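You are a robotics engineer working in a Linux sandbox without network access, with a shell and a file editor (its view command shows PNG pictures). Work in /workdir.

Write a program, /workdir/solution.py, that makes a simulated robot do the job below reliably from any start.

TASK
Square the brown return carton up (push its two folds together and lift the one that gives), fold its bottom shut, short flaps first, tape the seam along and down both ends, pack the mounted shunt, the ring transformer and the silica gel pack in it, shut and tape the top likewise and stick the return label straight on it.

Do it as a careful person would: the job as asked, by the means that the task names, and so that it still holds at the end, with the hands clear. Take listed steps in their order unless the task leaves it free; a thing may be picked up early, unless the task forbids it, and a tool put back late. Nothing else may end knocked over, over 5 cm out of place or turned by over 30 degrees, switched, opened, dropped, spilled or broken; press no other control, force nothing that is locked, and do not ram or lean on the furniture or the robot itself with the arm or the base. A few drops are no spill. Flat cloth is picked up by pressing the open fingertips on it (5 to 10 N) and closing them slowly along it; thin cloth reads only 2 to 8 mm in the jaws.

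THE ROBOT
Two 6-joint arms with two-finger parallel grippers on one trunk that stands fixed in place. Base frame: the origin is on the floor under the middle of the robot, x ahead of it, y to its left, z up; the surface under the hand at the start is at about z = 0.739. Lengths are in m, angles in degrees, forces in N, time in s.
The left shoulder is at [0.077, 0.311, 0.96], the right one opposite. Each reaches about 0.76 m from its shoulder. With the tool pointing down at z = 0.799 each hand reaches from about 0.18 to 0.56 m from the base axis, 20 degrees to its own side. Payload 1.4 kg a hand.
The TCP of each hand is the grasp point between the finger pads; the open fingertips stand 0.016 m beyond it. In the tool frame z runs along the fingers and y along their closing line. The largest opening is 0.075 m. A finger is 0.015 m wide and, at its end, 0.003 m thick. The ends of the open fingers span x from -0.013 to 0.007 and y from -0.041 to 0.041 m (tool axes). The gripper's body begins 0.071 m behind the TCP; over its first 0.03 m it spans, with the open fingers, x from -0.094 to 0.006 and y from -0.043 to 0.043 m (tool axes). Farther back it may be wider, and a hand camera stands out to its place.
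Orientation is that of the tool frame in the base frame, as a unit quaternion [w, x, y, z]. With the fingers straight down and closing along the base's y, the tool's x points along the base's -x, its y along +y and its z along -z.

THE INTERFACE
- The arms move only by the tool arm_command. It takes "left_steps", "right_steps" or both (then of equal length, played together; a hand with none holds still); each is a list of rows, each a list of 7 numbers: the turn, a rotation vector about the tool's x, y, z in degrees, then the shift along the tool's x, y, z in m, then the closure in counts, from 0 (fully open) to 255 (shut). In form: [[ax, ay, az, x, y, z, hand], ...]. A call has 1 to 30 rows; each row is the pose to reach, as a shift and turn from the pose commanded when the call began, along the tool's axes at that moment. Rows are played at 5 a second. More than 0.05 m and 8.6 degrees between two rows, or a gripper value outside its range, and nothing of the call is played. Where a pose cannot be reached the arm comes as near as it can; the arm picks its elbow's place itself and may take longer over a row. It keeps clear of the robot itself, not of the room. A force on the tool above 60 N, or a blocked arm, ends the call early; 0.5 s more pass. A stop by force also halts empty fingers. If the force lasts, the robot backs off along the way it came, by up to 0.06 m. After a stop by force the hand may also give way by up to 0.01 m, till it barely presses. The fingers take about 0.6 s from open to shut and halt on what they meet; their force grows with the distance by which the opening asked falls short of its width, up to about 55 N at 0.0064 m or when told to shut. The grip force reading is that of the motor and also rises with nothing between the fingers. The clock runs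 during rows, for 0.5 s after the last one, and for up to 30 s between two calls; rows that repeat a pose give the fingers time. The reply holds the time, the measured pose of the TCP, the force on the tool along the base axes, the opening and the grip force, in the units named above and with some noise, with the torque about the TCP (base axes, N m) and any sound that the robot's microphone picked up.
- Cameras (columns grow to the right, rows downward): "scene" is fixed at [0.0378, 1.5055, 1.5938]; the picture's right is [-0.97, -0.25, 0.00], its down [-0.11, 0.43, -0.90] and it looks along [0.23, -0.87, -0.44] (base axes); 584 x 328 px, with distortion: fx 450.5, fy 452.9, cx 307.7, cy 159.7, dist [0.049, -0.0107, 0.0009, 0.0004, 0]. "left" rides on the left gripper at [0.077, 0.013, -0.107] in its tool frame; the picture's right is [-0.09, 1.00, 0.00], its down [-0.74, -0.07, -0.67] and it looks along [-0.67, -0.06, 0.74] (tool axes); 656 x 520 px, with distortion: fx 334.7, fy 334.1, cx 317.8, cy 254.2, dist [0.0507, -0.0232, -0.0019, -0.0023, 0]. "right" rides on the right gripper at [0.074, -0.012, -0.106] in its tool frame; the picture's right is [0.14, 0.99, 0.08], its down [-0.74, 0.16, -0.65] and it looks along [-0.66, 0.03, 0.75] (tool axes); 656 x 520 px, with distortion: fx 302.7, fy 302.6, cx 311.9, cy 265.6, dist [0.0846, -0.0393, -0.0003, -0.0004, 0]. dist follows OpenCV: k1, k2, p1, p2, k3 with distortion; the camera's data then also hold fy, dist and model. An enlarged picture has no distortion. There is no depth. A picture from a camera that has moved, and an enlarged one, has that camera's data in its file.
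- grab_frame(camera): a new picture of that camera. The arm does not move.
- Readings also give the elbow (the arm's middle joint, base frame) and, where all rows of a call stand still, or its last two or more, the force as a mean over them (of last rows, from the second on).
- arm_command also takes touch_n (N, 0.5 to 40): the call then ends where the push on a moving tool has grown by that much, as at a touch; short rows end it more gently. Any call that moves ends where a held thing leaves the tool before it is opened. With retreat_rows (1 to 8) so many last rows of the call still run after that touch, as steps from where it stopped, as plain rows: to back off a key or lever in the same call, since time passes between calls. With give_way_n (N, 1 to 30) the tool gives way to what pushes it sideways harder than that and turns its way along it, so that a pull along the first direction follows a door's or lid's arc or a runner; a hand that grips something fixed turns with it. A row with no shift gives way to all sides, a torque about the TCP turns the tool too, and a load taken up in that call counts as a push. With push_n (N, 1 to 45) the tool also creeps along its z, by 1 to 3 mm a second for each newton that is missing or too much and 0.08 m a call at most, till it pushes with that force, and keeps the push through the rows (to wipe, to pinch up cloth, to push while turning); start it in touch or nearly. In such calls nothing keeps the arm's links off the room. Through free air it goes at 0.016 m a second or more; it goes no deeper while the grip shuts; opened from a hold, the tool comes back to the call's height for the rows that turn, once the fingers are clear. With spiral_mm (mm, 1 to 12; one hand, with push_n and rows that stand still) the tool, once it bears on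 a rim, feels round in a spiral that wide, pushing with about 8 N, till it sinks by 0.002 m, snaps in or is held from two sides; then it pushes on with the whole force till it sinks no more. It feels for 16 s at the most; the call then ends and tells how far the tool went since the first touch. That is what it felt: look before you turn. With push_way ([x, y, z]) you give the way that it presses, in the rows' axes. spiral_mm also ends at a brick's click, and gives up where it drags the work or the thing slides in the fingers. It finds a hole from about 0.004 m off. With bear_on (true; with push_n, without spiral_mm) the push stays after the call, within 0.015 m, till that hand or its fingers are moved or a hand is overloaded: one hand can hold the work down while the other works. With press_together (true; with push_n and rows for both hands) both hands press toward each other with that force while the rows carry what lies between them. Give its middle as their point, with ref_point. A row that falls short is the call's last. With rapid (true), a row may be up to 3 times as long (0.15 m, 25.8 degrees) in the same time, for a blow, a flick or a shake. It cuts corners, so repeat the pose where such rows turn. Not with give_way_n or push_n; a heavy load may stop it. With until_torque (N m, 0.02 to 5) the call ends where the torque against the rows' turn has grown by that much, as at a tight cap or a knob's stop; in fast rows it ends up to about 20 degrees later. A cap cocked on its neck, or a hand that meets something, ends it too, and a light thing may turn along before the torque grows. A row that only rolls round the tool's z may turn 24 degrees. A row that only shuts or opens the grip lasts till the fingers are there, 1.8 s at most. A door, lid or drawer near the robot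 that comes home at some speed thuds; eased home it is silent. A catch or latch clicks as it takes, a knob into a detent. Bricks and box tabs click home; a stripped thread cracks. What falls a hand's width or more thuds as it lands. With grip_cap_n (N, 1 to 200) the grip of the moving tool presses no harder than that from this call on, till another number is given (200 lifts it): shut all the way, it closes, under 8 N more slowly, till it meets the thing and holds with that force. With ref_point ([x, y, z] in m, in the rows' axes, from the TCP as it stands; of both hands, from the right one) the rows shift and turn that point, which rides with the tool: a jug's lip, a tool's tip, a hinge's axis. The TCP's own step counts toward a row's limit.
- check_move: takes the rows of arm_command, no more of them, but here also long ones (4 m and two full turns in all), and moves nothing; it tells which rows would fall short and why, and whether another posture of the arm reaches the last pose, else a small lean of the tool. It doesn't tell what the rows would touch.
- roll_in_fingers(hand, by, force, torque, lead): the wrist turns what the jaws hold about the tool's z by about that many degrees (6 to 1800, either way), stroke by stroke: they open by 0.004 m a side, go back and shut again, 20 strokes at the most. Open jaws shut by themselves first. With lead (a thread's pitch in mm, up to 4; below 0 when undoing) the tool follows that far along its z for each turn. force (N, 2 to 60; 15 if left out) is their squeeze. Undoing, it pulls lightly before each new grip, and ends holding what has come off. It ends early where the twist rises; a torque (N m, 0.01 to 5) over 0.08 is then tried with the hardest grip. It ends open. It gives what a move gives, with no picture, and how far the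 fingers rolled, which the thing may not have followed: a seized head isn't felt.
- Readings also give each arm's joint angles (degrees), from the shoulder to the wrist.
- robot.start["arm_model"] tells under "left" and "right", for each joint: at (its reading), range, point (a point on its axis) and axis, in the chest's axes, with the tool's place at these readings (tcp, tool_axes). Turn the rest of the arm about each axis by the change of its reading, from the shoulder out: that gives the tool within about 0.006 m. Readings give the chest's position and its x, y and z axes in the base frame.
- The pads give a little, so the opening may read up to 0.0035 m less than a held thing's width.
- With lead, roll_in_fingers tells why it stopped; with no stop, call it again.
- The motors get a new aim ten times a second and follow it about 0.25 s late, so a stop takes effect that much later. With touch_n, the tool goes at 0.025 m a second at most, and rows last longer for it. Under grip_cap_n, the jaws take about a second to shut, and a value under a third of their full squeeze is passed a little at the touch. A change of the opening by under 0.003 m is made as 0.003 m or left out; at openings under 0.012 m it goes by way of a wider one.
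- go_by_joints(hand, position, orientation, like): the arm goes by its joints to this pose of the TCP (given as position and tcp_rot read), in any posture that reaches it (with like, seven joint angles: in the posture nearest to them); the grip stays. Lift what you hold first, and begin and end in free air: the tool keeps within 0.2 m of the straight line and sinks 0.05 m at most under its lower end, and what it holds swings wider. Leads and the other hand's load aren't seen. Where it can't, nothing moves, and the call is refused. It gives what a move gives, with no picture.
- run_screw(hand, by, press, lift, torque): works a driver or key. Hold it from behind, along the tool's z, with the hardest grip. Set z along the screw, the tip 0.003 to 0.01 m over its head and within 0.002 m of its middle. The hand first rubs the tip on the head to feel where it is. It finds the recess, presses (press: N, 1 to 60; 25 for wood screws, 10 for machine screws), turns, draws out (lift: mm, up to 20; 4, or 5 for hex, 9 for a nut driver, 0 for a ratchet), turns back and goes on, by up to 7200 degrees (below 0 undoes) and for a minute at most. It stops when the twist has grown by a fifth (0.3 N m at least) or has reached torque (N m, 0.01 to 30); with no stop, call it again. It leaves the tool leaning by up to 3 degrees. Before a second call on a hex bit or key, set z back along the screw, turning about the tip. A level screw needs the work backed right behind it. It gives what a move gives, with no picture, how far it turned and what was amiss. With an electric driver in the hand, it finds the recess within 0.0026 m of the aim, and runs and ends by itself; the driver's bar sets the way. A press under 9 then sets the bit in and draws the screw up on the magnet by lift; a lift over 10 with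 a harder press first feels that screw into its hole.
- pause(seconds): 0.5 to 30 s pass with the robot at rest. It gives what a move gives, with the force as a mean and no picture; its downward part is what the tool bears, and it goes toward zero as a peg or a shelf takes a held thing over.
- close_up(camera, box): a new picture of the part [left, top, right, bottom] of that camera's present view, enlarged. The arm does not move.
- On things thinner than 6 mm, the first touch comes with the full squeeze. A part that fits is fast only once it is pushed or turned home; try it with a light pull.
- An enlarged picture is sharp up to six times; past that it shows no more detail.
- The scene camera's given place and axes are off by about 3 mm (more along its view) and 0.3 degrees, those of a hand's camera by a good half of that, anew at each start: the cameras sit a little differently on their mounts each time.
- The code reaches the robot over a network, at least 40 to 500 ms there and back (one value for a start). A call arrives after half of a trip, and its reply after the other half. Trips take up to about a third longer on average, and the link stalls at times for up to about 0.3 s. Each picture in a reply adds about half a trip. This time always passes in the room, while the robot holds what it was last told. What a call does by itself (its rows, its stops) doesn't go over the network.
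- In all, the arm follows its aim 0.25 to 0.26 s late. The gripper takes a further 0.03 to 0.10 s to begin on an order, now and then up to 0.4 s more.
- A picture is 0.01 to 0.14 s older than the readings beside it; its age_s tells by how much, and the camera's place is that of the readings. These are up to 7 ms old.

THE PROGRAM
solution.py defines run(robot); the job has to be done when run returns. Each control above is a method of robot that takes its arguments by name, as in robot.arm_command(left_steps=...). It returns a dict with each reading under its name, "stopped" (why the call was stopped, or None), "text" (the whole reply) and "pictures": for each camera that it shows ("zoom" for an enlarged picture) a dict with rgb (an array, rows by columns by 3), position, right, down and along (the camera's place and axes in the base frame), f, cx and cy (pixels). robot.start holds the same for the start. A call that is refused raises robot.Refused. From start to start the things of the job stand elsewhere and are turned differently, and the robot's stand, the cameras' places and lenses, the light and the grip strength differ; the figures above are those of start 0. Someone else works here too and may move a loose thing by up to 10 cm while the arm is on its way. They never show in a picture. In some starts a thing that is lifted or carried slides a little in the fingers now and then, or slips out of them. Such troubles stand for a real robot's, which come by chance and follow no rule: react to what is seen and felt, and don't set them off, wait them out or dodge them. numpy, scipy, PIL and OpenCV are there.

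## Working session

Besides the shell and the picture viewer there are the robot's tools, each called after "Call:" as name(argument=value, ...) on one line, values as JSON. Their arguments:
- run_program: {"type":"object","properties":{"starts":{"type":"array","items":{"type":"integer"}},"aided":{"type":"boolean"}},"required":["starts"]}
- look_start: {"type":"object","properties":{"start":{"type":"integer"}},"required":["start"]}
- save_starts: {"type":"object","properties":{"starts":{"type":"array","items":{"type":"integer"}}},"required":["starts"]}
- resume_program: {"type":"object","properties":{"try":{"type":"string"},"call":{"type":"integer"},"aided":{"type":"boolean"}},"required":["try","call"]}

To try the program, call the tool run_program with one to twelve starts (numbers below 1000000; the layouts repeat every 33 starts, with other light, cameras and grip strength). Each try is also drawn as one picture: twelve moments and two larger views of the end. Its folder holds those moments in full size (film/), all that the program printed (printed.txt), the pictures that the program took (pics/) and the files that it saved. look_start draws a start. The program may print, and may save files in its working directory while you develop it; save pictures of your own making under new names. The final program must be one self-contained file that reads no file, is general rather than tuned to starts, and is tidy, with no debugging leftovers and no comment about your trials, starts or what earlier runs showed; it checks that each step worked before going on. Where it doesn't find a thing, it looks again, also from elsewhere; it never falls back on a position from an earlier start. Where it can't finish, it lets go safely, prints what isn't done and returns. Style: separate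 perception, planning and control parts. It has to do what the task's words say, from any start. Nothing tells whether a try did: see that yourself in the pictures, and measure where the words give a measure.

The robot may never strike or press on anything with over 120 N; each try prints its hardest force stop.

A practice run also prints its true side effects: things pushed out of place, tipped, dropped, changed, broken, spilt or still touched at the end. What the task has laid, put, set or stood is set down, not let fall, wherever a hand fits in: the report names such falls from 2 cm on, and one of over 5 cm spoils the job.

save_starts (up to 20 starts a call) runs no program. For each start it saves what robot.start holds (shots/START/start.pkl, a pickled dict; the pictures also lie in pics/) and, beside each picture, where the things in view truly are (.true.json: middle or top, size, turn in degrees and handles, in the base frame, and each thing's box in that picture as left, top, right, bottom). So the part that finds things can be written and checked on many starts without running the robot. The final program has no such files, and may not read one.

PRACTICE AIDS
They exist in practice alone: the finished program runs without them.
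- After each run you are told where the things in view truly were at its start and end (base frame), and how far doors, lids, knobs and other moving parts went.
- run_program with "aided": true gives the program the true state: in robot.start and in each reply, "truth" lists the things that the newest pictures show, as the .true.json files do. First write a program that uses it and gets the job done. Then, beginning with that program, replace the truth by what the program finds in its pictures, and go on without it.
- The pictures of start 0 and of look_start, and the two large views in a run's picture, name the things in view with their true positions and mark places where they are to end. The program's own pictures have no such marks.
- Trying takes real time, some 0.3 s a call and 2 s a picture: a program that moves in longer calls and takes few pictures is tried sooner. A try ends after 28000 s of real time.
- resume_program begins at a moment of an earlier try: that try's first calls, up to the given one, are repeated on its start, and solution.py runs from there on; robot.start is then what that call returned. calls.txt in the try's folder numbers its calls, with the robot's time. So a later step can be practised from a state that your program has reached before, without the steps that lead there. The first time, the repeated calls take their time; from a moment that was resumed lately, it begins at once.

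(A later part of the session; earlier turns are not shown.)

Call:
run_program(starts=[314,310,322,162,326,327,328,329], aided=true)

```text
start 314: the program ran to its end; ended at 2304 s after 935 calls; force stops 0; side effects: none; picture: runs/091_start314/film.png
truly, at the start (base frame, m): brown return carton middle [0.493, 0.054, 0.749], turned -95.0 degrees; mounted shunt middle [0.606, 0.211, 0.763], turned 17.0 degrees; brown return carton inside top [0.443, 0.058, 0.826], turned -95.0 degrees; ring transformer middle [0.515, 0.306, 0.767], turned 81.0 degrees; silica gel pack middle [0.402, 0.252, 0.761], turned -6.0 degrees; return label middle [0.555, -0.468, 0.823], turned -95.0 degrees; brown return carton back bottom flap middle [0.387, -0.088, 0.758], turned to 0.0 degrees (shut 90.0, open 0.0); brown return carton back wall middle [0.481, -0.095, 0.758], turned to 178.0 degrees (shut 90.0, open 0.0); brown return carton front bottom flap middle [0.399, 0.062, 0.749], turned to 0.0 degrees (shut 90.0, open 0.0); brown return carton left bottom flap middle [0.406, 0.096, 0.756], turned to 0.0 degrees (shut 90.0, open 0.0); brown return carton left wall middle [0.496, 0.089, 0.756], turned to 2.0 degrees (shut 90.0, open 0.0); brown return carton back top flap middle [0.574, -0.103, 0.758], turned to 0.0 degrees (shut 90.0, open 0.0); red tape gun middle [0.476, -0.328, 0.777], turned 18.0 degrees; brown return carton front top flap middle [0.586, 0.046, 0.749], turned to 0.0 degrees (shut 90.0, open 0.0); brown return carton left top flap middle [0.585, 0.082, 0.756], turned to 0.0 degrees (shut 90.0, open 0.0)
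truly, at the end (base frame, m): brown return carton middle [0.396, -0.113, 0.805], turned 152.0 degrees; return label middle [0.414, -0.066, 0.862], turned -119.0 degrees; red tape gun middle [0.476, -0.33, 0.777], turned 18.0 degrees; brown return carton front top flap middle [0.414, -0.079, 0.86], turned to 90.2 degrees (shut 90.0, open 0.0); label feeder middle [0.581, -0.47, 0.785], turned -95.0 degrees; brown return carton left top flap middle [0.495, -0.08, 0.857], turned to 90.0 degrees (shut 90.0, open 0.0); brown return carton right top flap middle [0.366, -0.008, 0.854], turned to 94.2 degrees (shut 90.0, open 0.0); brown return carton right wall middle [0.332, 0.009, 0.805], turned to 88.2 degrees (shut 90.0, open 0.0); brown return carton front bottom flap middle [0.414, -0.079, 0.749], turned to 90.0 degrees (shut 90.0, open 0.0)
truly, parts that move: brown return carton back bottom flap turns from 90 (shut) to 0 (open) degrees: 0 at the start, -4.2 to 90.4 on the way, 90 at the end; brown return carton back wall turns from 90 (shut) to 0 (open) degrees: 178 at the start, 45 to 178 on the way, 91.8 at the end; brown return carton front bottom flap turns from 90 (shut) to 0 (open) degrees: 0 at the start, -2.9 to 90.4 on the way, 90 at the end; brown return carton left bottom flap turns from 90 (shut) to 0 (open) degrees: 0 at the start, 0 to 157.9 on the way, 89.7 at the end; brown return carton left wall turns from 90 (shut) to 0 (open) degrees: 2 at the start, 2 to 135 on the way, 88.2 at the end; brown return carton back top flap turns from 90 (shut) to 0 (open) degrees: 0 at the start, -8.3 to 90.4 on the way, 90.3 at the end; brown return carton front top flap turns from 90 (shut) to 0 (open) degrees: 0 at the start, -8.4 to 90.3 on the way, 90.2 at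 the end; brown return carton left top flap turns from 90 (shut) to 0 (open) degrees: 0 at the start, -4.6 to 137 on the way, 90 at the end
Trouble while trying to tape the top: the tape gun has slid in the fingers.
Trouble while trying to tape the top: no tape comes off the roll.
DONE
real 2347 cpu 172

start 310: the program ran to its end; ended at 2123 s after 962 calls; force stops 0; side effects: none; picture: runs/091_start310/film.png
truly, at the start (base frame, m): brown return carton middle [0.464, 0.077, 0.734], turned -119.0 degrees; mounted shunt middle [0.445, 0.375, 0.748], turned -144.0 degrees; brown return carton inside top [0.421, 0.101, 0.811], turned -119.0 degrees; ring transformer middle [0.559, 0.281, 0.749], turned 73.0 degrees; silica gel pack middle [0.588, 0.392, 0.747], turned -168.0 degrees; return label middle [0.572, -0.459, 0.807], turned -91.0 degrees; brown return carton right bottom flap middle [0.295, -0.04, 0.736], turned to -0.0 degrees (shut 90.0, open 0.0); brown return carton back bottom flap middle [0.309, -0.007, 0.743], turned to 0.0 degrees (shut 90.0, open 0.0); brown return carton back wall middle [0.39, -0.054, 0.743], turned to 178.0 degrees (shut 90.0, open 0.0); brown return carton back top flap middle [0.472, -0.1, 0.743], turned to 0.0 degrees (shut 90.0, open 0.0); brown return carton front bottom flap middle [0.382, 0.123, 0.734], turned to 0.0 degrees (shut 90.0, open 0.0); brown return carton left bottom flap middle [0.403, 0.152, 0.74], turned to 0.0 degrees (shut 90.0, open 0.0); brown return carton left wall middle [0.481, 0.108, 0.74], turned to 2.0 degrees (shut 90.0, open 0.0); red tape gun middle [0.485, -0.264, 0.761], turned 24.0 degrees; brown return carton front top flap middle [0.546, 0.031, 0.734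], turned to 0.0 degrees (shut 90.0, open 0.0); brown return carton left top flap middle [0.559, 0.064, 0.74], turned to 0.0 degrees (shut 90.0, open 0.0)
truly, at the end (base frame, m): brown return carton middle [0.439, -0.053, 0.79], turned 149.0 degrees; brown return carton inside top [0.478, 0.013, 0.74], turned 149.0 degrees; silica gel pack middle [0.459, 0.019, 0.753], turned -30.0 degrees; return label middle [0.462, -0.009, 0.847], turned -122.0 degrees; red tape gun middle [0.485, -0.267, 0.761], turned 23.0 degrees; brown return carton right top flap middle [0.413, 0.053, 0.838], turned to 94.8 degrees (shut 90.0, open 0.0); brown return carton right wall middle [0.379, 0.071, 0.79], turned to 87.4 degrees (shut 90.0, open 0.0); label feeder middle [0.598, -0.46, 0.77], turned -91.0 degrees; brown return carton back top flap middle [0.492, 0.049, 0.845], turned to 90.2 degrees (shut 90.0, open 0.0); brown return carton front top flap middle [0.459, -0.021, 0.845], turned to 90.3 degrees (shut 90.0, open 0.0); brown return carton back wall middle [0.512, 0.082, 0.789], turned to 92.6 degrees (shut 90.0, open 0.0)
truly, parts that move: brown return carton right bottom flap turns from 90 (shut) to 0 (open) degrees: -0 at the start, -0.4 to 150.8 on the way, 89.7 at the end; brown return carton back bottom flap turns from 90 (shut) to 0 (open) degrees: 0 at the start, -5.4 to 90.3 on the way, 90 at the end; brown return carton back wall turns from 90 (shut) to 0 (open) degrees: 178 at the start, 45 to 178 on the way, 92.6 at the end; brown return carton back top flap turns from 90 (shut) to 0 (open) degrees: 0 at the start, -6 to 90.4 on the way, 90.2 at the end; brown return carton front bottom flap turns from 90 (shut) to 0 (open) degrees: 0 at the start,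 -2.8 to 90.3 on the way, 90 at the end; brown return carton left bottom flap turns from 90 (shut) to 0 (open) degrees: 0 at the start, 0 to 152 on the way, 89.7 at the end; brown return carton left wall turns from 90 (shut) to 0 (open) degrees: 2 at the start, 2 to 135 on the way, 87.4 at the end; brown return carton front top flap turns from 90 (shut) to 0 (open) degrees: 0 at the start, -9 to 90.5 on the way, 90.3 at the end
Trouble while trying to tape the bottom: a move was stopped: stopped in row 9 (left hand): the held thing left the tool; the commanded pose is now the measured one.
DONE
real 2201 cpu 184

start 322: the program ran to its end; ended at 2016 s after 916 calls; force stops 0; side effects: none; picture: runs/091_start322/film.png
truly, at the start (base frame, m): brown return carton middle [0.35, 0.068, 0.733], turned -93.0 degrees; mounted shunt middle [0.51, 0.279, 0.746], turned 92.0 degrees; brown return carton inside top [0.3, 0.07, 0.81], turned -93.0 degrees; ring transformer middle [0.403, 0.275, 0.748], turned -37.0 degrees; silica gel pack middle [0.392, 0.42, 0.746], turned 66.0 degrees; return label middle [0.649, -0.419, 0.807], turned -107.0 degrees; brown return carton back bottom flap middle [0.249, -0.077, 0.742], turned to 0.0 degrees (shut 90.0, open 0.0); brown return carton back wall middle [0.343, -0.082, 0.742], turned to 178.0 degrees (shut 90.0, open 0.0); brown return carton front bottom flap middle [0.256, 0.072, 0.733], turned to 0.0 degrees (shut 90.0, open 0.0); brown return carton left bottom flap middle [0.262, 0.107, 0.74], turned to 0.0 degrees (shut 90.0, open 0.0); brown return carton back top flap middle [0.437, -0.086, 0.742], turned to 0.0 degrees (shut 90.0, open 0.0); brown return carton left wall middle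 [0.351, 0.103, 0.74], turned to 2.0 degrees (shut 90.0, open 0.0); brown return carton front top flap middle [0.444, 0.064, 0.733], turned to 0.0 degrees (shut 90.0, open 0.0); brown return carton left top flap middle [0.441, 0.099, 0.74], turned to 0.0 degrees (shut 90.0, open 0.0); red tape gun middle [0.477, -0.253, 0.76], turned 17.0 degrees
truly, at the end (base frame, m): brown return carton middle [0.489, 0.042, 0.789], turned -23.0 degrees; return label middle [0.443, -0.05, 0.846], turned -114.0 degrees; red tape gun middle [0.483, -0.251, 0.76], turned 17.0 degrees; brown return carton back wall middle [0.434, -0.101, 0.789], turned to 92.6 degrees (shut 90.0, open 0.0); brown return carton back top flap middle [0.449, -0.066, 0.844], turned to 90.4 degrees (shut 90.0, open 0.0); brown return carton left top flap middle [0.394, 0.001, 0.84], turned to 90.9 degrees (shut 90.0, open 0.0); brown return carton left wall middle [0.358, 0.015, 0.789], turned to 87.4 degrees (shut 90.0, open 0.0); brown return carton right top flap middle [0.528, -0.06, 0.836], turned to 97.4 degrees (shut 90.0, open 0.0)
truly, parts that move: brown return carton back bottom flap turns from 90 (shut) to 0 (open) degrees: 0 at the start, -4.3 to 90.4 on the way, 90 at the end; brown return carton back wall turns from 90 (shut) to 0 (open) degrees: 178 at the start, 45 to 178 on the way, 92.6 at the end; brown return carton front bottom flap turns from 90 (shut) to 0 (open) degrees: 0 at the start, -4 to 90.4 on the way, 90 at the end; brown return carton left bottom flap turns from 90 (shut) to 0 (open) degrees: 0 at the start, 0 to 157.4 on the way, 89.7 at the end; brown return carton back top flap turns from 90 (shut) to 0 (open) degrees: 0 at the start, -8.3 to 90.6 on the way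, 90.4 at the end; brown return carton left wall turns from 90 (shut) to 0 (open) degrees: 2 at the start, 2 to 135 on the way, 87.4 at the end; brown return carton front top flap turns from 90 (shut) to 0 (open) degrees: 0 at the start, -7.7 to 90.4 on the way, 90.3 at the end; brown return carton left top flap turns from 90 (shut) to 0 (open) degrees: 0 at the start, -4.6 to 153.2 on the way, 90.9 at the end
DONE
real 2090 cpu 175

start 162: the program ran to its end; ended at 1922 s after 875 calls; force stops 0; side effects: none; picture: runs/091_start162/film.png
truly, at the start (base frame, m): brown return carton middle [0.405, 0.128, 0.743], turned -91.0 degrees; mounted shunt middle [0.519, 0.299, 0.757], turned -19.0 degrees; brown return carton inside top [0.355, 0.129, 0.82], turned -91.0 degrees; ring transformer middle [0.303, 0.291, 0.759], turned -113.0 degrees; silica gel pack middle [0.621, 0.395, 0.755], turned 84.0 degrees; return label middle [0.628, -0.374, 0.817], turned -86.0 degrees; brown return carton back bottom flap middle [0.309, -0.021, 0.752], turned to 0.0 degrees (shut 90.0, open 0.0); brown return carton back wall middle [0.403, -0.022, 0.752], turned to 178.0 degrees (shut 90.0, open 0.0); brown return carton front bottom flap middle [0.311, 0.129, 0.743], turned to 0.0 degrees (shut 90.0, open 0.0); brown return carton left bottom flap middle [0.316, 0.164, 0.75], turned to 0.0 degrees (shut 90.0, open 0.0); brown return carton left wall middle [0.406, 0.163, 0.75], turned to 2.0 degrees (shut 90.0, open 0.0); brown return carton back top flap middle [0.497, -0.023, 0.752], turned to 0.0 degrees (shut 90.0, open 0.0); brown return carton front top flap middle [0.499, 0.127, 0.743], turned to 0.0 degrees (shut 90.0, open 0.0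); brown return carton left top flap middle [0.496, 0.162, 0.75], turned to 0.0 degrees (shut 90.0, open 0.0); red tape gun middle [0.408, -0.283, 0.771], turned 18.0 degrees
truly, at the end (base frame, m): brown return carton middle [0.416, -0.108, 0.799], turned 152.0 degrees; return label middle [0.435, -0.055, 0.856], turned -119.0 degrees; red tape gun middle [0.408, -0.287, 0.771], turned 17.0 degrees; brown return carton front top flap middle [0.434, -0.074, 0.854], turned to 90.3 degrees (shut 90.0, open 0.0); brown return carton left top flap middle [0.514, -0.075, 0.848], turned to 93.4 degrees (shut 90.0, open 0.0); brown return carton right top flap middle [0.385, -0.003, 0.849], turned to 92.0 degrees (shut 90.0, open 0.0); brown return carton right wall middle [0.35, 0.014, 0.799], turned to 87.4 degrees (shut 90.0, open 0.0)
truly, parts that move: brown return carton back bottom flap turns from 90 (shut) to 0 (open) degrees: 0 at the start, -4.3 to 90.4 on the way, 90 at the end; brown return carton back wall turns from 90 (shut) to 0 (open) degrees: 178 at the start, 45 to 178 on the way, 92.6 at the end; brown return carton front bottom flap turns from 90 (shut) to 0 (open) degrees: 0 at the start, -2.9 to 90.5 on the way, 90 at the end; brown return carton left bottom flap turns from 90 (shut) to 0 (open) degrees: 0 at the start, 0 to 161.9 on the way, 89.7 at the end; brown return carton left wall turns from 90 (shut) to 0 (open) degrees: 2 at the start, 2 to 135 on the way, 87.4 at the end; brown return carton back top flap turns from 90 (shut) to 0 (open) degrees: 0 at the start, -7.2 to 90.4 on the way, 90.3 at the end; brown return carton front top flap turns from 90 (shut) to 0 (open) degrees: 0 at the start, -6.8 to 90.4 on the way, 90.3 at the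 end; brown return carton left top flap turns from 90 (shut) to 0 (open) degrees: 0 at the start, -3.4 to 156.8 on the way, 93.4 at the end
DONE
real 1949 cpu 163

start 326: the program ran to its end; ended at 2331 s after 1007 calls; force stops 0; side effects: none; picture: runs/091_start326/film.png
truly, at the start (base frame, m): brown return carton middle [0.337, 0.128, 0.742], turned -64.0 degrees; mounted shunt middle [0.399, 0.391, 0.756], turned 96.0 degrees; brown return carton inside top [0.292, 0.107, 0.818], turned -64.0 degrees; ring transformer middle [0.516, 0.264, 0.759], turned 133.0 degrees; silica gel pack middle [0.442, 0.492, 0.755], turned 173.0 degrees; return label middle [0.641, -0.363, 0.815], turned -107.0 degrees; brown return carton back bottom flap middle [0.318, -0.048, 0.751], turned to 0.0 degrees (shut 90.0, open 0.0); brown return carton front bottom flap middle [0.253, 0.087, 0.742], turned to 0.0 degrees (shut 90.0, open 0.0); brown return carton back wall middle [0.402, -0.007, 0.751], turned to 178.0 degrees (shut 90.0, open 0.0); brown return carton left bottom flap middle [0.241, 0.121, 0.748], turned to 0.0 degrees (shut 90.0, open 0.0); brown return carton left wall middle [0.322, 0.16, 0.748], turned to 2.0 degrees (shut 90.0, open 0.0); brown return carton left top flap middle [0.403, 0.199, 0.748], turned to 0.0 degrees (shut 90.0, open 0.0); brown return carton back top flap middle [0.487, 0.034, 0.751], turned to 0.0 degrees (shut 90.0, open 0.0); brown return carton front top flap middle [0.422, 0.169, 0.742], turned to 0.0 degrees (shut 90.0, open 0.0); red tape gun middle [0.54, -0.171, 0.769], turned -5.0 degrees
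truly, at the end (base frame, m): brown return carton middle [0.435, -0.02, 0.797], turned 154.0 degrees; return label middle [0.451, 0.023, 0.855], turned -116.0 degrees; brown return carton right top flap middle [0.403, 0.079, 0.843], turned to 99.7 degrees (shut 90.0, open 0.0); brown return carton right wall middle [0.37, 0.097, 0.797], turned to 91.9 degrees (shut 90.0, open 0.0); brown return carton back top flap middle [0.489, 0.082, 0.853], turned to 90.4 degrees (shut 90.0, open 0.0); brown return carton back wall middle [0.506, 0.117, 0.797], turned to 88.1 degrees (shut 90.0, open 0.0); red tape gun middle [0.538, -0.173, 0.769], turned -6.0 degrees; brown return carton front top flap middle [0.451, 0.015, 0.853], turned to 90.5 degrees (shut 90.0, open 0.0)
truly, parts that move: brown return carton back bottom flap turns from 90 (shut) to 0 (open) degrees: 0 at the start, -4.6 to 90.5 on the way, 90 at the end; brown return carton front bottom flap turns from 90 (shut) to 0 (open) degrees: 0 at the start, -2.9 to 90.4 on the way, 90 at the end; brown return carton back wall turns from 90 (shut) to 0 (open) degrees: 178 at the start, 45 to 178 on the way, 88.1 at the end; brown return carton left bottom flap turns from 90 (shut) to 0 (open) degrees: 0 at the start, 0 to 158 on the way, 89.7 at the end; brown return carton left wall turns from 90 (shut) to 0 (open) degrees: 2 at the start, 2 to 135 on the way, 91.9 at the end; brown return carton left top flap turns from 90 (shut) to 0 (open) degrees: 0 at the start, -4.6 to 151.6 on the way, 91.7 at the end; brown return carton back top flap turns from 90 (shut) to 0 (open) degrees: 0 at the start, -6.2 to 90.5 on the way, 90.4 at the end; brown return carton front top flap turns from 90 (shut) to 0 (open)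 degrees: 0 at the start, -7.9 to 90.6 on the way, 90.5 at the end
Trouble while trying to square the carton up: a move was stopped: stopped in row 8 (left hand): the held thing left the tool; the commanded pose is now the measured one.
Trouble while trying to tape the bottom: the tape does not cover the seam.
Trouble while trying to tape the top: the tape gun has slid in the fingers.
DONE
real 2349 cpu 175

start 327: the program ran to its end; ended at 1999 s after 813 calls; force stops 0; side effects: ret gel broken; picture: runs/091_start327/film.png
truly, at the start (base frame, m): brown return carton middle [0.405, 0.128, 0.743], turned -91.0 degrees; mounted shunt middle [0.519, 0.299, 0.757], turned -19.0 degrees; brown return carton inside top [0.355, 0.129, 0.82], turned -91.0 degrees; ring transformer middle [0.303, 0.291, 0.759], turned -113.0 degrees; silica gel pack middle [0.621, 0.395, 0.755], turned 84.0 degrees; return label middle [0.628, -0.374, 0.817], turned -86.0 degrees; brown return carton back bottom flap middle [0.309, -0.021, 0.752], turned to 0.0 degrees (shut 90.0, open 0.0); brown return carton right bottom flap middle [0.312, -0.056, 0.746], turned to -0.0 degrees (shut 90.0, open 0.0); brown return carton left bottom flap middle [0.316, 0.164, 0.75], turned to 0.0 degrees (shut 90.0, open 0.0); brown return carton back wall middle [0.403, -0.022, 0.752], turned to 178.0 degrees (shut 90.0, open 0.0); brown return carton front bottom flap middle [0.311, 0.129, 0.743], turned to 0.0 degrees (shut 90.0, open 0.0); brown return carton left wall middle [0.406, 0.163, 0.75], turned to 2.0 degrees (shut 90.0, open 0.0); brown return carton back top flap middle [0.497, -0.023, 0.752], turned to 0.0 degrees (shut 90.0, open 0.0); brown return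 carton left top flap middle [0.496, 0.162, 0.75], turned to 0.0 degrees (shut 90.0, open 0.0); brown return carton front top flap middle [0.499, 0.127, 0.743], turned to 0.0 degrees (shut 90.0, open 0.0); red tape gun middle [0.408, -0.283, 0.771], turned 18.0 degrees
truly, at the end (base frame, m): brown return carton middle [0.486, 0.029, 0.799], turned -29.0 degrees; return label middle [0.439, -0.058, 0.857], turned -120.0 degrees; red tape gun middle [0.409, -0.285, 0.771], turned 17.0 degrees; brown return carton back wall middle [0.417, -0.109, 0.799], turned to 92.5 degrees (shut 90.0, open 0.0); brown return carton back top flap middle [0.435, -0.075, 0.854], turned to 90.3 degrees (shut 90.0, open 0.0); brown return carton right top flap middle [0.515, -0.077, 0.848], turned to 93.8 degrees (shut 90.0, open 0.0); brown return carton left top flap middle [0.387, -0.003, 0.85], turned to 90.9 degrees (shut 90.0, open 0.0); brown return carton left wall middle [0.353, 0.014, 0.799], turned to 87.5 degrees (shut 90.0, open 0.0); brown return carton back bottom flap middle [0.435, -0.075, 0.743], turned to 90.0 degrees (shut 90.0, open 0.0)
truly, parts that move: brown return carton back bottom flap turns from 90 (shut) to 0 (open) degrees: 0 at the start, -5.3 to 90.4 on the way, 90 at the end; brown return carton right bottom flap turns from 90 (shut) to 0 (open) degrees: -0 at the start, -0.6 to 154.8 on the way, 89.7 at the end; brown return carton left bottom flap turns from 90 (shut) to 0 (open) degrees: 0 at the start, 0 to 160.3 on the way, 89.7 at the end; brown return carton back wall turns from 90 (shut) to 0 (open) degrees: 178 at the start, 45 to 178 on the way, 92.5 at the end; brown return carton front bottom flap turns from 90 (shut) to 0 (open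) degrees: 0 at the start, -2.8 to 90.5 on the way, 90 at the end; brown return carton left wall turns from 90 (shut) to 0 (open) degrees: 2 at the start, 2 to 135 on the way, 87.5 at the end; brown return carton back top flap turns from 90 (shut) to 0 (open) degrees: 0 at the start, -6.8 to 90.4 on the way, 90.3 at the end; brown return carton left top flap turns from 90 (shut) to 0 (open) degrees: 0 at the start, -4.6 to 153.9 on the way, 90.9 at the end
DONE
real 1966 cpu 152

start 328: the program ran to its end; ended at 2206 s after 972 calls; force stops 0; side effects: none; picture: runs/091_start328/film.png
truly, at the start (base frame, m): brown return carton middle [0.514, 0.135, 0.742], turned -72.0 degrees; mounted shunt middle [0.544, 0.424, 0.757], turned -143.0 degrees; brown return carton inside top [0.467, 0.12, 0.819], turned -72.0 degrees; ring transformer middle [0.38, 0.368, 0.757], turned 31.0 degrees; silica gel pack middle [0.672, 0.479, 0.754], turned 23.0 degrees; return label middle [0.765, -0.398, 0.816], turned -56.0 degrees; brown return carton front bottom flap middle [0.425, 0.106, 0.742], turned to 0.0 degrees (shut 90.0, open 0.0); brown return carton back bottom flap middle [0.472, -0.037, 0.751], turned to 0.0 degrees (shut 90.0, open 0.0); brown return carton left bottom flap middle [0.418, 0.14, 0.749], turned to 0.0 degrees (shut 90.0, open 0.0); brown return carton right bottom flap middle [0.487, -0.069, 0.745], turned to -0.0 degrees (shut 90.0, open 0.0); brown return carton left wall middle [0.503, 0.169, 0.749], turned to 2.0 degrees (shut 90.0, open 0.0); brown return carton back wall middle [0.561, -0.007, 0.751], turned to 178.0 degrees (shut 90.0, open 0.0); red tape gun middle [0.566, -0.232, 0.769], turned 38.0 degrees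; brown return carton left top flap middle [0.588, 0.197, 0.749], turned to 0.0 degrees (shut 90.0, open 0.0); brown return carton front top flap middle [0.603, 0.165, 0.742], turned to 0.0 degrees (shut 90.0, open 0.0); brown return carton back top flap middle [0.65, 0.023, 0.751], turned to 0.0 degrees (shut 90.0, open 0.0)
truly, at the end (base frame, m): brown return carton middle [0.438, -0.054, 0.798], turned 155.0 degrees; return label middle [0.46, -0.019, 0.855], turned 65.0 degrees; brown return carton right top flap middle [0.4, 0.05, 0.847], turned to 94.5 degrees (shut 90.0, open 0.0); brown return carton right wall middle [0.365, 0.064, 0.798], turned to 87.4 degrees (shut 90.0, open 0.0); brown return carton back top flap middle [0.48, 0.054, 0.853], turned to 90.4 degrees (shut 90.0, open 0.0); brown return carton back wall middle [0.496, 0.089, 0.798], turned to 92.6 degrees (shut 90.0, open 0.0); red tape gun middle [0.568, -0.236, 0.769], turned 37.0 degrees; brown return carton front top flap middle [0.454, -0.019, 0.853], turned to 90.3 degrees (shut 90.0, open 0.0)
truly, parts that move: brown return carton front bottom flap turns from 90 (shut) to 0 (open) degrees: 0 at the start, -3.7 to 90.5 on the way, 90 at the end; brown return carton back bottom flap turns from 90 (shut) to 0 (open) degrees: 0 at the start, -4 to 90.4 on the way, 90 at the end; brown return carton left bottom flap turns from 90 (shut) to 0 (open) degrees: 0 at the start, 0 to 167.1 on the way, 89.7 at the end; brown return carton right bottom flap turns from 90 (shut) to 0 (open) degrees: -0 at the start, -0.2 to 156.1 on the way, 89.7 at the end; brown return carton left wall turns from 90 (shut) to 0 (open) degrees: 2 at the start, 2 to 135 on the way, 87.4 at the end; brown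 return carton back wall turns from 90 (shut) to 0 (open) degrees: 178 at the start, 45 to 178 on the way, 92.6 at the end; brown return carton left top flap turns from 90 (shut) to 0 (open) degrees: 0 at the start, -3.8 to 160 on the way, 95 at the end; brown return carton front top flap turns from 90 (shut) to 0 (open) degrees: 0 at the start, -6.8 to 90.5 on the way, 90.3 at the end
DONE
real 2199 cpu 170

start 329: the program ran to its end; ended at 2060 s after 849 calls; force stops 0; side effects: none; picture: runs/091_start329/film.png
truly, at the start (base frame, m): brown return carton middle [0.474, -0.024, 0.74], turned -98.0 degrees; mounted shunt middle [0.485, 0.333, 0.754], turned -71.0 degrees; brown return carton inside top [0.425, -0.017, 0.816], turned -98.0 degrees; ring transformer middle [0.33, 0.116, 0.757], turned 143.0 degrees; silica gel pack middle [0.575, 0.346, 0.751], turned -117.0 degrees; return label middle [0.405, -0.554, 0.813], turned -69.0 degrees; brown return carton back bottom flap middle [0.36, -0.159, 0.749], turned to 0.0 degrees (shut 90.0, open 0.0); brown return carton back wall middle [0.453, -0.172, 0.749], turned to 178.0 degrees (shut 90.0, open 0.0); brown return carton left bottom flap middle [0.39, 0.024, 0.746], turned to 0.0 degrees (shut 90.0, open 0.0); brown return carton front bottom flap middle [0.381, -0.01, 0.74], turned to 0.0 degrees (shut 90.0, open 0.0); red tape gun middle [0.404, -0.358, 0.767], turned -2.0 degrees; brown return carton back top flap middle [0.545, -0.186, 0.749], turned to 0.0 degrees (shut 90.0, open 0.0); brown return carton left wall middle [0.479, 0.011, 0.746], turned to 2.0 degrees (shut 90.0, open 0.0); brown return carton front top flap middle [0.567, -0.037, 0.74], turned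 to 0.0 degrees (shut 90.0, open 0.0); brown return carton left top flap middle [0.568, -0.002, 0.746], turned to 0.0 degrees (shut 90.0, open 0.0); leaflet middle [0.751, -0.133, 0.871], turned -106.0 degrees
truly, at the end (base frame, m): brown return carton middle [0.485, 0.031, 0.795], turned -28.0 degrees; return label middle [0.443, -0.068, 0.853], turned 61.0 degrees; red tape gun middle [0.407, -0.36, 0.767], turned -2.0 degrees; label feeder middle [0.429, -0.545, 0.775], turned -69.0 degrees; brown return carton back wall middle [0.418, -0.107, 0.795], turned to 92.6 degrees (shut 90.0, open 0.0); brown return carton back top flap middle [0.436, -0.074, 0.851], turned to 90.3 degrees (shut 90.0, open 0.0); brown return carton right top flap middle [0.515, -0.075, 0.846], turned to 91.4 degrees (shut 90.0, open 0.0); brown return carton left top flap middle [0.387, -0.002, 0.847], turned to 90.0 degrees (shut 90.0, open 0.0); brown return carton left wall middle [0.353, 0.015, 0.795], turned to 87.4 degrees (shut 90.0, open 0.0)
truly, parts that move: brown return carton back bottom flap turns from 90 (shut) to 0 (open) degrees: 0 at the start, -5.4 to 90.4 on the way, 90 at the end; brown return carton back wall turns from 90 (shut) to 0 (open) degrees: 178 at the start, 45 to 178 on the way, 92.6 at the end; brown return carton left bottom flap turns from 90 (shut) to 0 (open) degrees: 0 at the start, 0 to 159.3 on the way, 89.7 at the end; brown return carton front bottom flap turns from 90 (shut) to 0 (open) degrees: 0 at the start, -2.8 to 90.4 on the way, 90 at the end; brown return carton back top flap turns from 90 (shut) to 0 (open) degrees: 0 at the start, -6.9 to 90.4 on the way, 90.3 at the end; brown return carton left wall turns from 90 (shut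) to 0 (open) degrees: 2 at the start, 2 to 135 on the way, 87.4 at the end; brown return carton front top flap turns from 90 (shut) to 0 (open) degrees: 0 at the start, -6.8 to 90.3 on the way, 90.3 at the end; brown return carton left top flap turns from 90 (shut) to 0 (open) degrees: 0 at the start, -4.7 to 145.9 on the way, 90 at the end
Trouble while trying to put the tape gun back: a move was stopped: stopped in row 6 (right hand): the held thing left the tool; the commanded pose is now the measured one.
DONE
real 2018 cpu 153
```

```bash
cd /workdir; for s in 314 310 322 162 326 327 328 329; do echo "== $s"; grep -E "SLIDE|TROUBLE" runs/091_start$s/log.txt | sed 's/Trouble while trying to //' | cut -c1-100 | sed 's/ \+/ /g; s/SLIDE//; s/ t[0-9]*//' | tr '\n' '|' ; echo; done
```

```text
== 314
336  [ 1. -0. 10.] [4. 7. 5.]|343  [ 0. -0. 12.] [-0. 7. 6.]|356  [ 0. -0. 10.] [-1. 1. 7.]|363  [ 0. -0. 10.] [-1. 0. 8.]|727  [29. -0. 91.] [ 96. -26. 15.]|727 TROUBLE tape the top: the tape gun has slid in the fingers.|768  [ 4. -0. 1.] [ 2. 5. -2.]|775 TROUBLE tape the top: no tape comes off the roll.|811  [ 1. -0. 10.] [2. 3. 5.]|817  [ 1. -0. 11.] [-2. 3. 6.]|830  [ 1. -0. 10.] [0. 1. 7.]|837  [ 1. -0. 11.] [-0. 0. 7.]|
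== 310
334  [ 3. -0. 2.] [ 0. 2. -1.]|343  [ 3. -0. 3.] [2. 5. 1.]|353 TROUBLE tape the bottom: a move was stopped: stopped in row 9 (left hand): the held thing l|433  [ 4. -0. 2.] [4. 0. 3.]|439  [ 4. -0. 2.] [3. 5. 4.]|452  [ 4. -0. 1.] [2. 1. 1.]|459  [ 4. -0. 1.] [1. 1. 1.]|821  [ 2. -0. 5.] [2. 1. 4.]|827  [ 2. -0. 5.] [3. 6. 6.]|840  [ 2. -0. 4.] [2. 2. 3.]|847  [ 2. -0. 4.] [2. 1. 3.]|
== 322
379  [-1. -0. 7.] [-1. -3. 1.]|387  [-1. -0. 8.] [1. 1. 4.]|399  [-1. -0. 8.] [-3. -2. 3.]|406  [-1. -0. 7.] [-3. -3. 4.]|736  [ 0. -0. 5.] [-0. -2. -0.]|743  [ 0. -0. 7.] [1. 2. 1.]|755  [ 1. -0. 7.] [-1. -2. 2.]|762  [ 1. -0. 7.] [-1. -2. 3.]|
== 162
354  [-2. -0. 7.] [ 0. -1. 5.]|360  [-2. -0. 7.] [-1. 2. 7.]|373  [-2. -0. 7.] [-1. -1. 7.]|380  [-2. -0. 7.] [-2. -1. 7.]|734  [ 0. -0. 8.] [ 2. -1. 6.]|741  [ 0. -0. 8.] [1. 3. 5.]|754  [-0. -0. 8.] [1. 0. 5.]|761  [-0. -0. 8.] [0. 0. 5.]|
== 326
70 TROUBLE square the carton up: a move was stopped: stopped in row 8 (left hand): the held thi|364  [ 1. -0. 5.] [-1. 2. 1.]|372  [ 1. -0. 5.] [0. 4. 3.]|385  [ 1. -0. 4.] [-3. 2. -0.]|392  [ 1. -0. 3.] [-3. 2. 0.]|427 TROUBLE tape the bottom: the tape does not cover the seam.|463  [ 9. -0. 5.] [8. 1. 5.]|471  [-1. -0. 4.] [0. 5. 6.]|484  [-1. -0. 2.] [-3. 3. 5.]|491  [-1. -0. 1.] [-3. 2. 4.]|830  [13. -0. -5.] [10. 1. -6.]|830 TROUBLE tape the top: the tape gun has slid in the fingers.|860  [-1. -0. 6.] [-0. 1. 5.]|867  [-1. -0. 7.] [1. 5. 6.]|880  [-1. -0. 8.] [-3. 3. 4.]|887  [-1. -0. 8.] [-3. 2. 4.]|
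== 327
328  [-1. -0. 11.] [ 1. -1. 7.]|334  [-0. -0. 10.] [1. 3. 7.]|346  [-0. -0. 9.] [ 1. -0. 7.]|353  [-1. -0. 9.] [ 1. -0. 8.]|688  [ 1. -0. 9.] [ 2. -1. 6.]|694  [ 1. -0. 9.] [3. 3. 6.]|707  [ 1. -0. 10.] [2. 0. 7.]|714  [ 1. -0. 9.] [2. 0. 6.]|
== 328
426  [ 1. -0. 4.] [3. 1. 1.]|433  [ 1. -0. 5.] [3. 5. 2.]|445  [ 1. -0. 5.] [ 2. -0. 2.]|452  [ 1. -0. 5.] [ 2. -0. 2.]|805  [ 0. -0. 7.] [2. 1. 2.]|812  [ 1. -0. 7.] [2. 4. 4.]|825  [ 0. -0. 6.] [1. 0. 4.]|832  [ 0. -0. 7.] [1. 1. 3.]|
== 329
352  [ 8. -0. 10.] [8. 1. 5.]|358  [ 0. -0. 12.] [1. 6. 6.]|371  [ 0. -0. 7.] [-2. 2. 5.]|378  [ 1. -0. 6.] [-2. 3. 5.]|708  [ 3. -0. 8.] [3. 1. 4.]|713  [ 4. -0. 10.] [4. 5. 5.]|726  [ 3. -0. 7.] [1. 3. 4.]|733  [ 3. -0. 7.] [0. 2. 3.]|822 TROUBLE put the tape gun back: a move was stopped: stopped in row 6 (right hand): the held|
```

```bash
cd /workdir && grep -nE "NOTE|silica" runs/091_start327/log.txt | cut -c1-170 | grep -v "rip\|snap" | head -50; grep -n "def grip" -A28 src/g_control.py; grep -n "SILICA" src/b_models.py
```

```text
13:62 t174 FIND silica gel pack [50, 52] [0.629 0.396] 84 m 0.99 v 1.00 s 0.96 ERR [4. 3.] 0.1
14:64 t181 FIND silica gel pack [64] [0.629 0.396] -97 m 0.97 v 1.00 s 0.95 ERR [4. 3.] -0.6
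224:468 t1175 ===== 8 pack the silica gel pack
225:470 t1181 FIND silica gel pack [470] [0.628 0.398] 84 m 0.99 v 1.00 s 0.95 ERR [3. 5.] 0.1
226:470 t1181 >pull silica gel pack
227:470 t1181 PLAN reach the silica gel pack [20. 44. 21.] []
228:481 t1207 FIND silica gel pack [481] [0.544 0.367] 88 m 1.00 v 1.00 s 0.93 ERR [3. 4.] -0.6
230:481 t1207 >pick silica gel pack
231:485 t1218 GLANCE silica gel pack [485] [0.544 0.362] 88 m 0.98 v 1.00 s 0.94 ERR [ 2. -0.] -0.2
232:490 t1228 NOTE heard crack
237:496 t1247 >set_down silica gel pack
240:506 t1270 FIND silica gel pack [506] [0.424 0.042] -130 m 0.85 v 1.00 s 0.93 ERR [-1.  0.] -0.8
231:    def grip(self, hand, value, squeeze=200):
232-        """Set the closure, and the most newtons that the fingers may press with. Gives their opening."""
233-        arm = self[hand]
234-        if (value, squeeze) != (arm.grip, arm.squeeze):
235-            options = {} if squeeze == arm.squeeze else {'grip_cap_n': squeeze}
236-            arm.grip, arm.squeeze = value, squeeze
237-            reply = self._take(self.robot.arm_command(**{hand + '_steps': [[0.0] * 6 + [int(value)]] * 3}, **options))
238-            if 'out of reach' in reply['text']:
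239-                arm.halt(read_pose(reply, hand))
240-            before = np.inf
241-            while squeeze < SLOW_SQUEEZE and arm.opening < before - 0.0005:
242-                before = arm.opening
243-                self.pause()
244-        return arm.opening
245-
246-    def pause(self, seconds=0.5):
247-        self._take(self.robot.pause(seconds=seconds))
248-
249-    def look(self, hand):
250-        """A new picture from a hand's camera, with the robot's own parts marked as hidden."""
251-        arm, picture = self[hand], self.robot.grab_frame(camera=hand)['pictures'][hand]
252-        tool = camera_pose(picture) * arm.model.mount.inverse()
253-        joints = inverse(hand, tool.p, tool.R)
254-        view = View(hand, picture, self.calibration.camera(hand, joints), joints)
255-        for hull in gripper_hulls(arm.opening):
256-            view.hide(arm.model.tool(joints)(hull))
257-        view.hide_balls(*self[OTHER[hand]].balls())
258-        view.balance(*self.hues.get(hand, ()))
259-        return view
237:SHUNT, RING, SILICA, GUN, LABEL = 'mounted shunt', 'ring transformer', 'silica gel pack', 'tape gun', 'return label'
238:GOODS = (SHUNT, RING, SILICA)
262:    SILICA: Build('left', [([-.0425, -.026, 0], [.0425, .026, .028])],
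```

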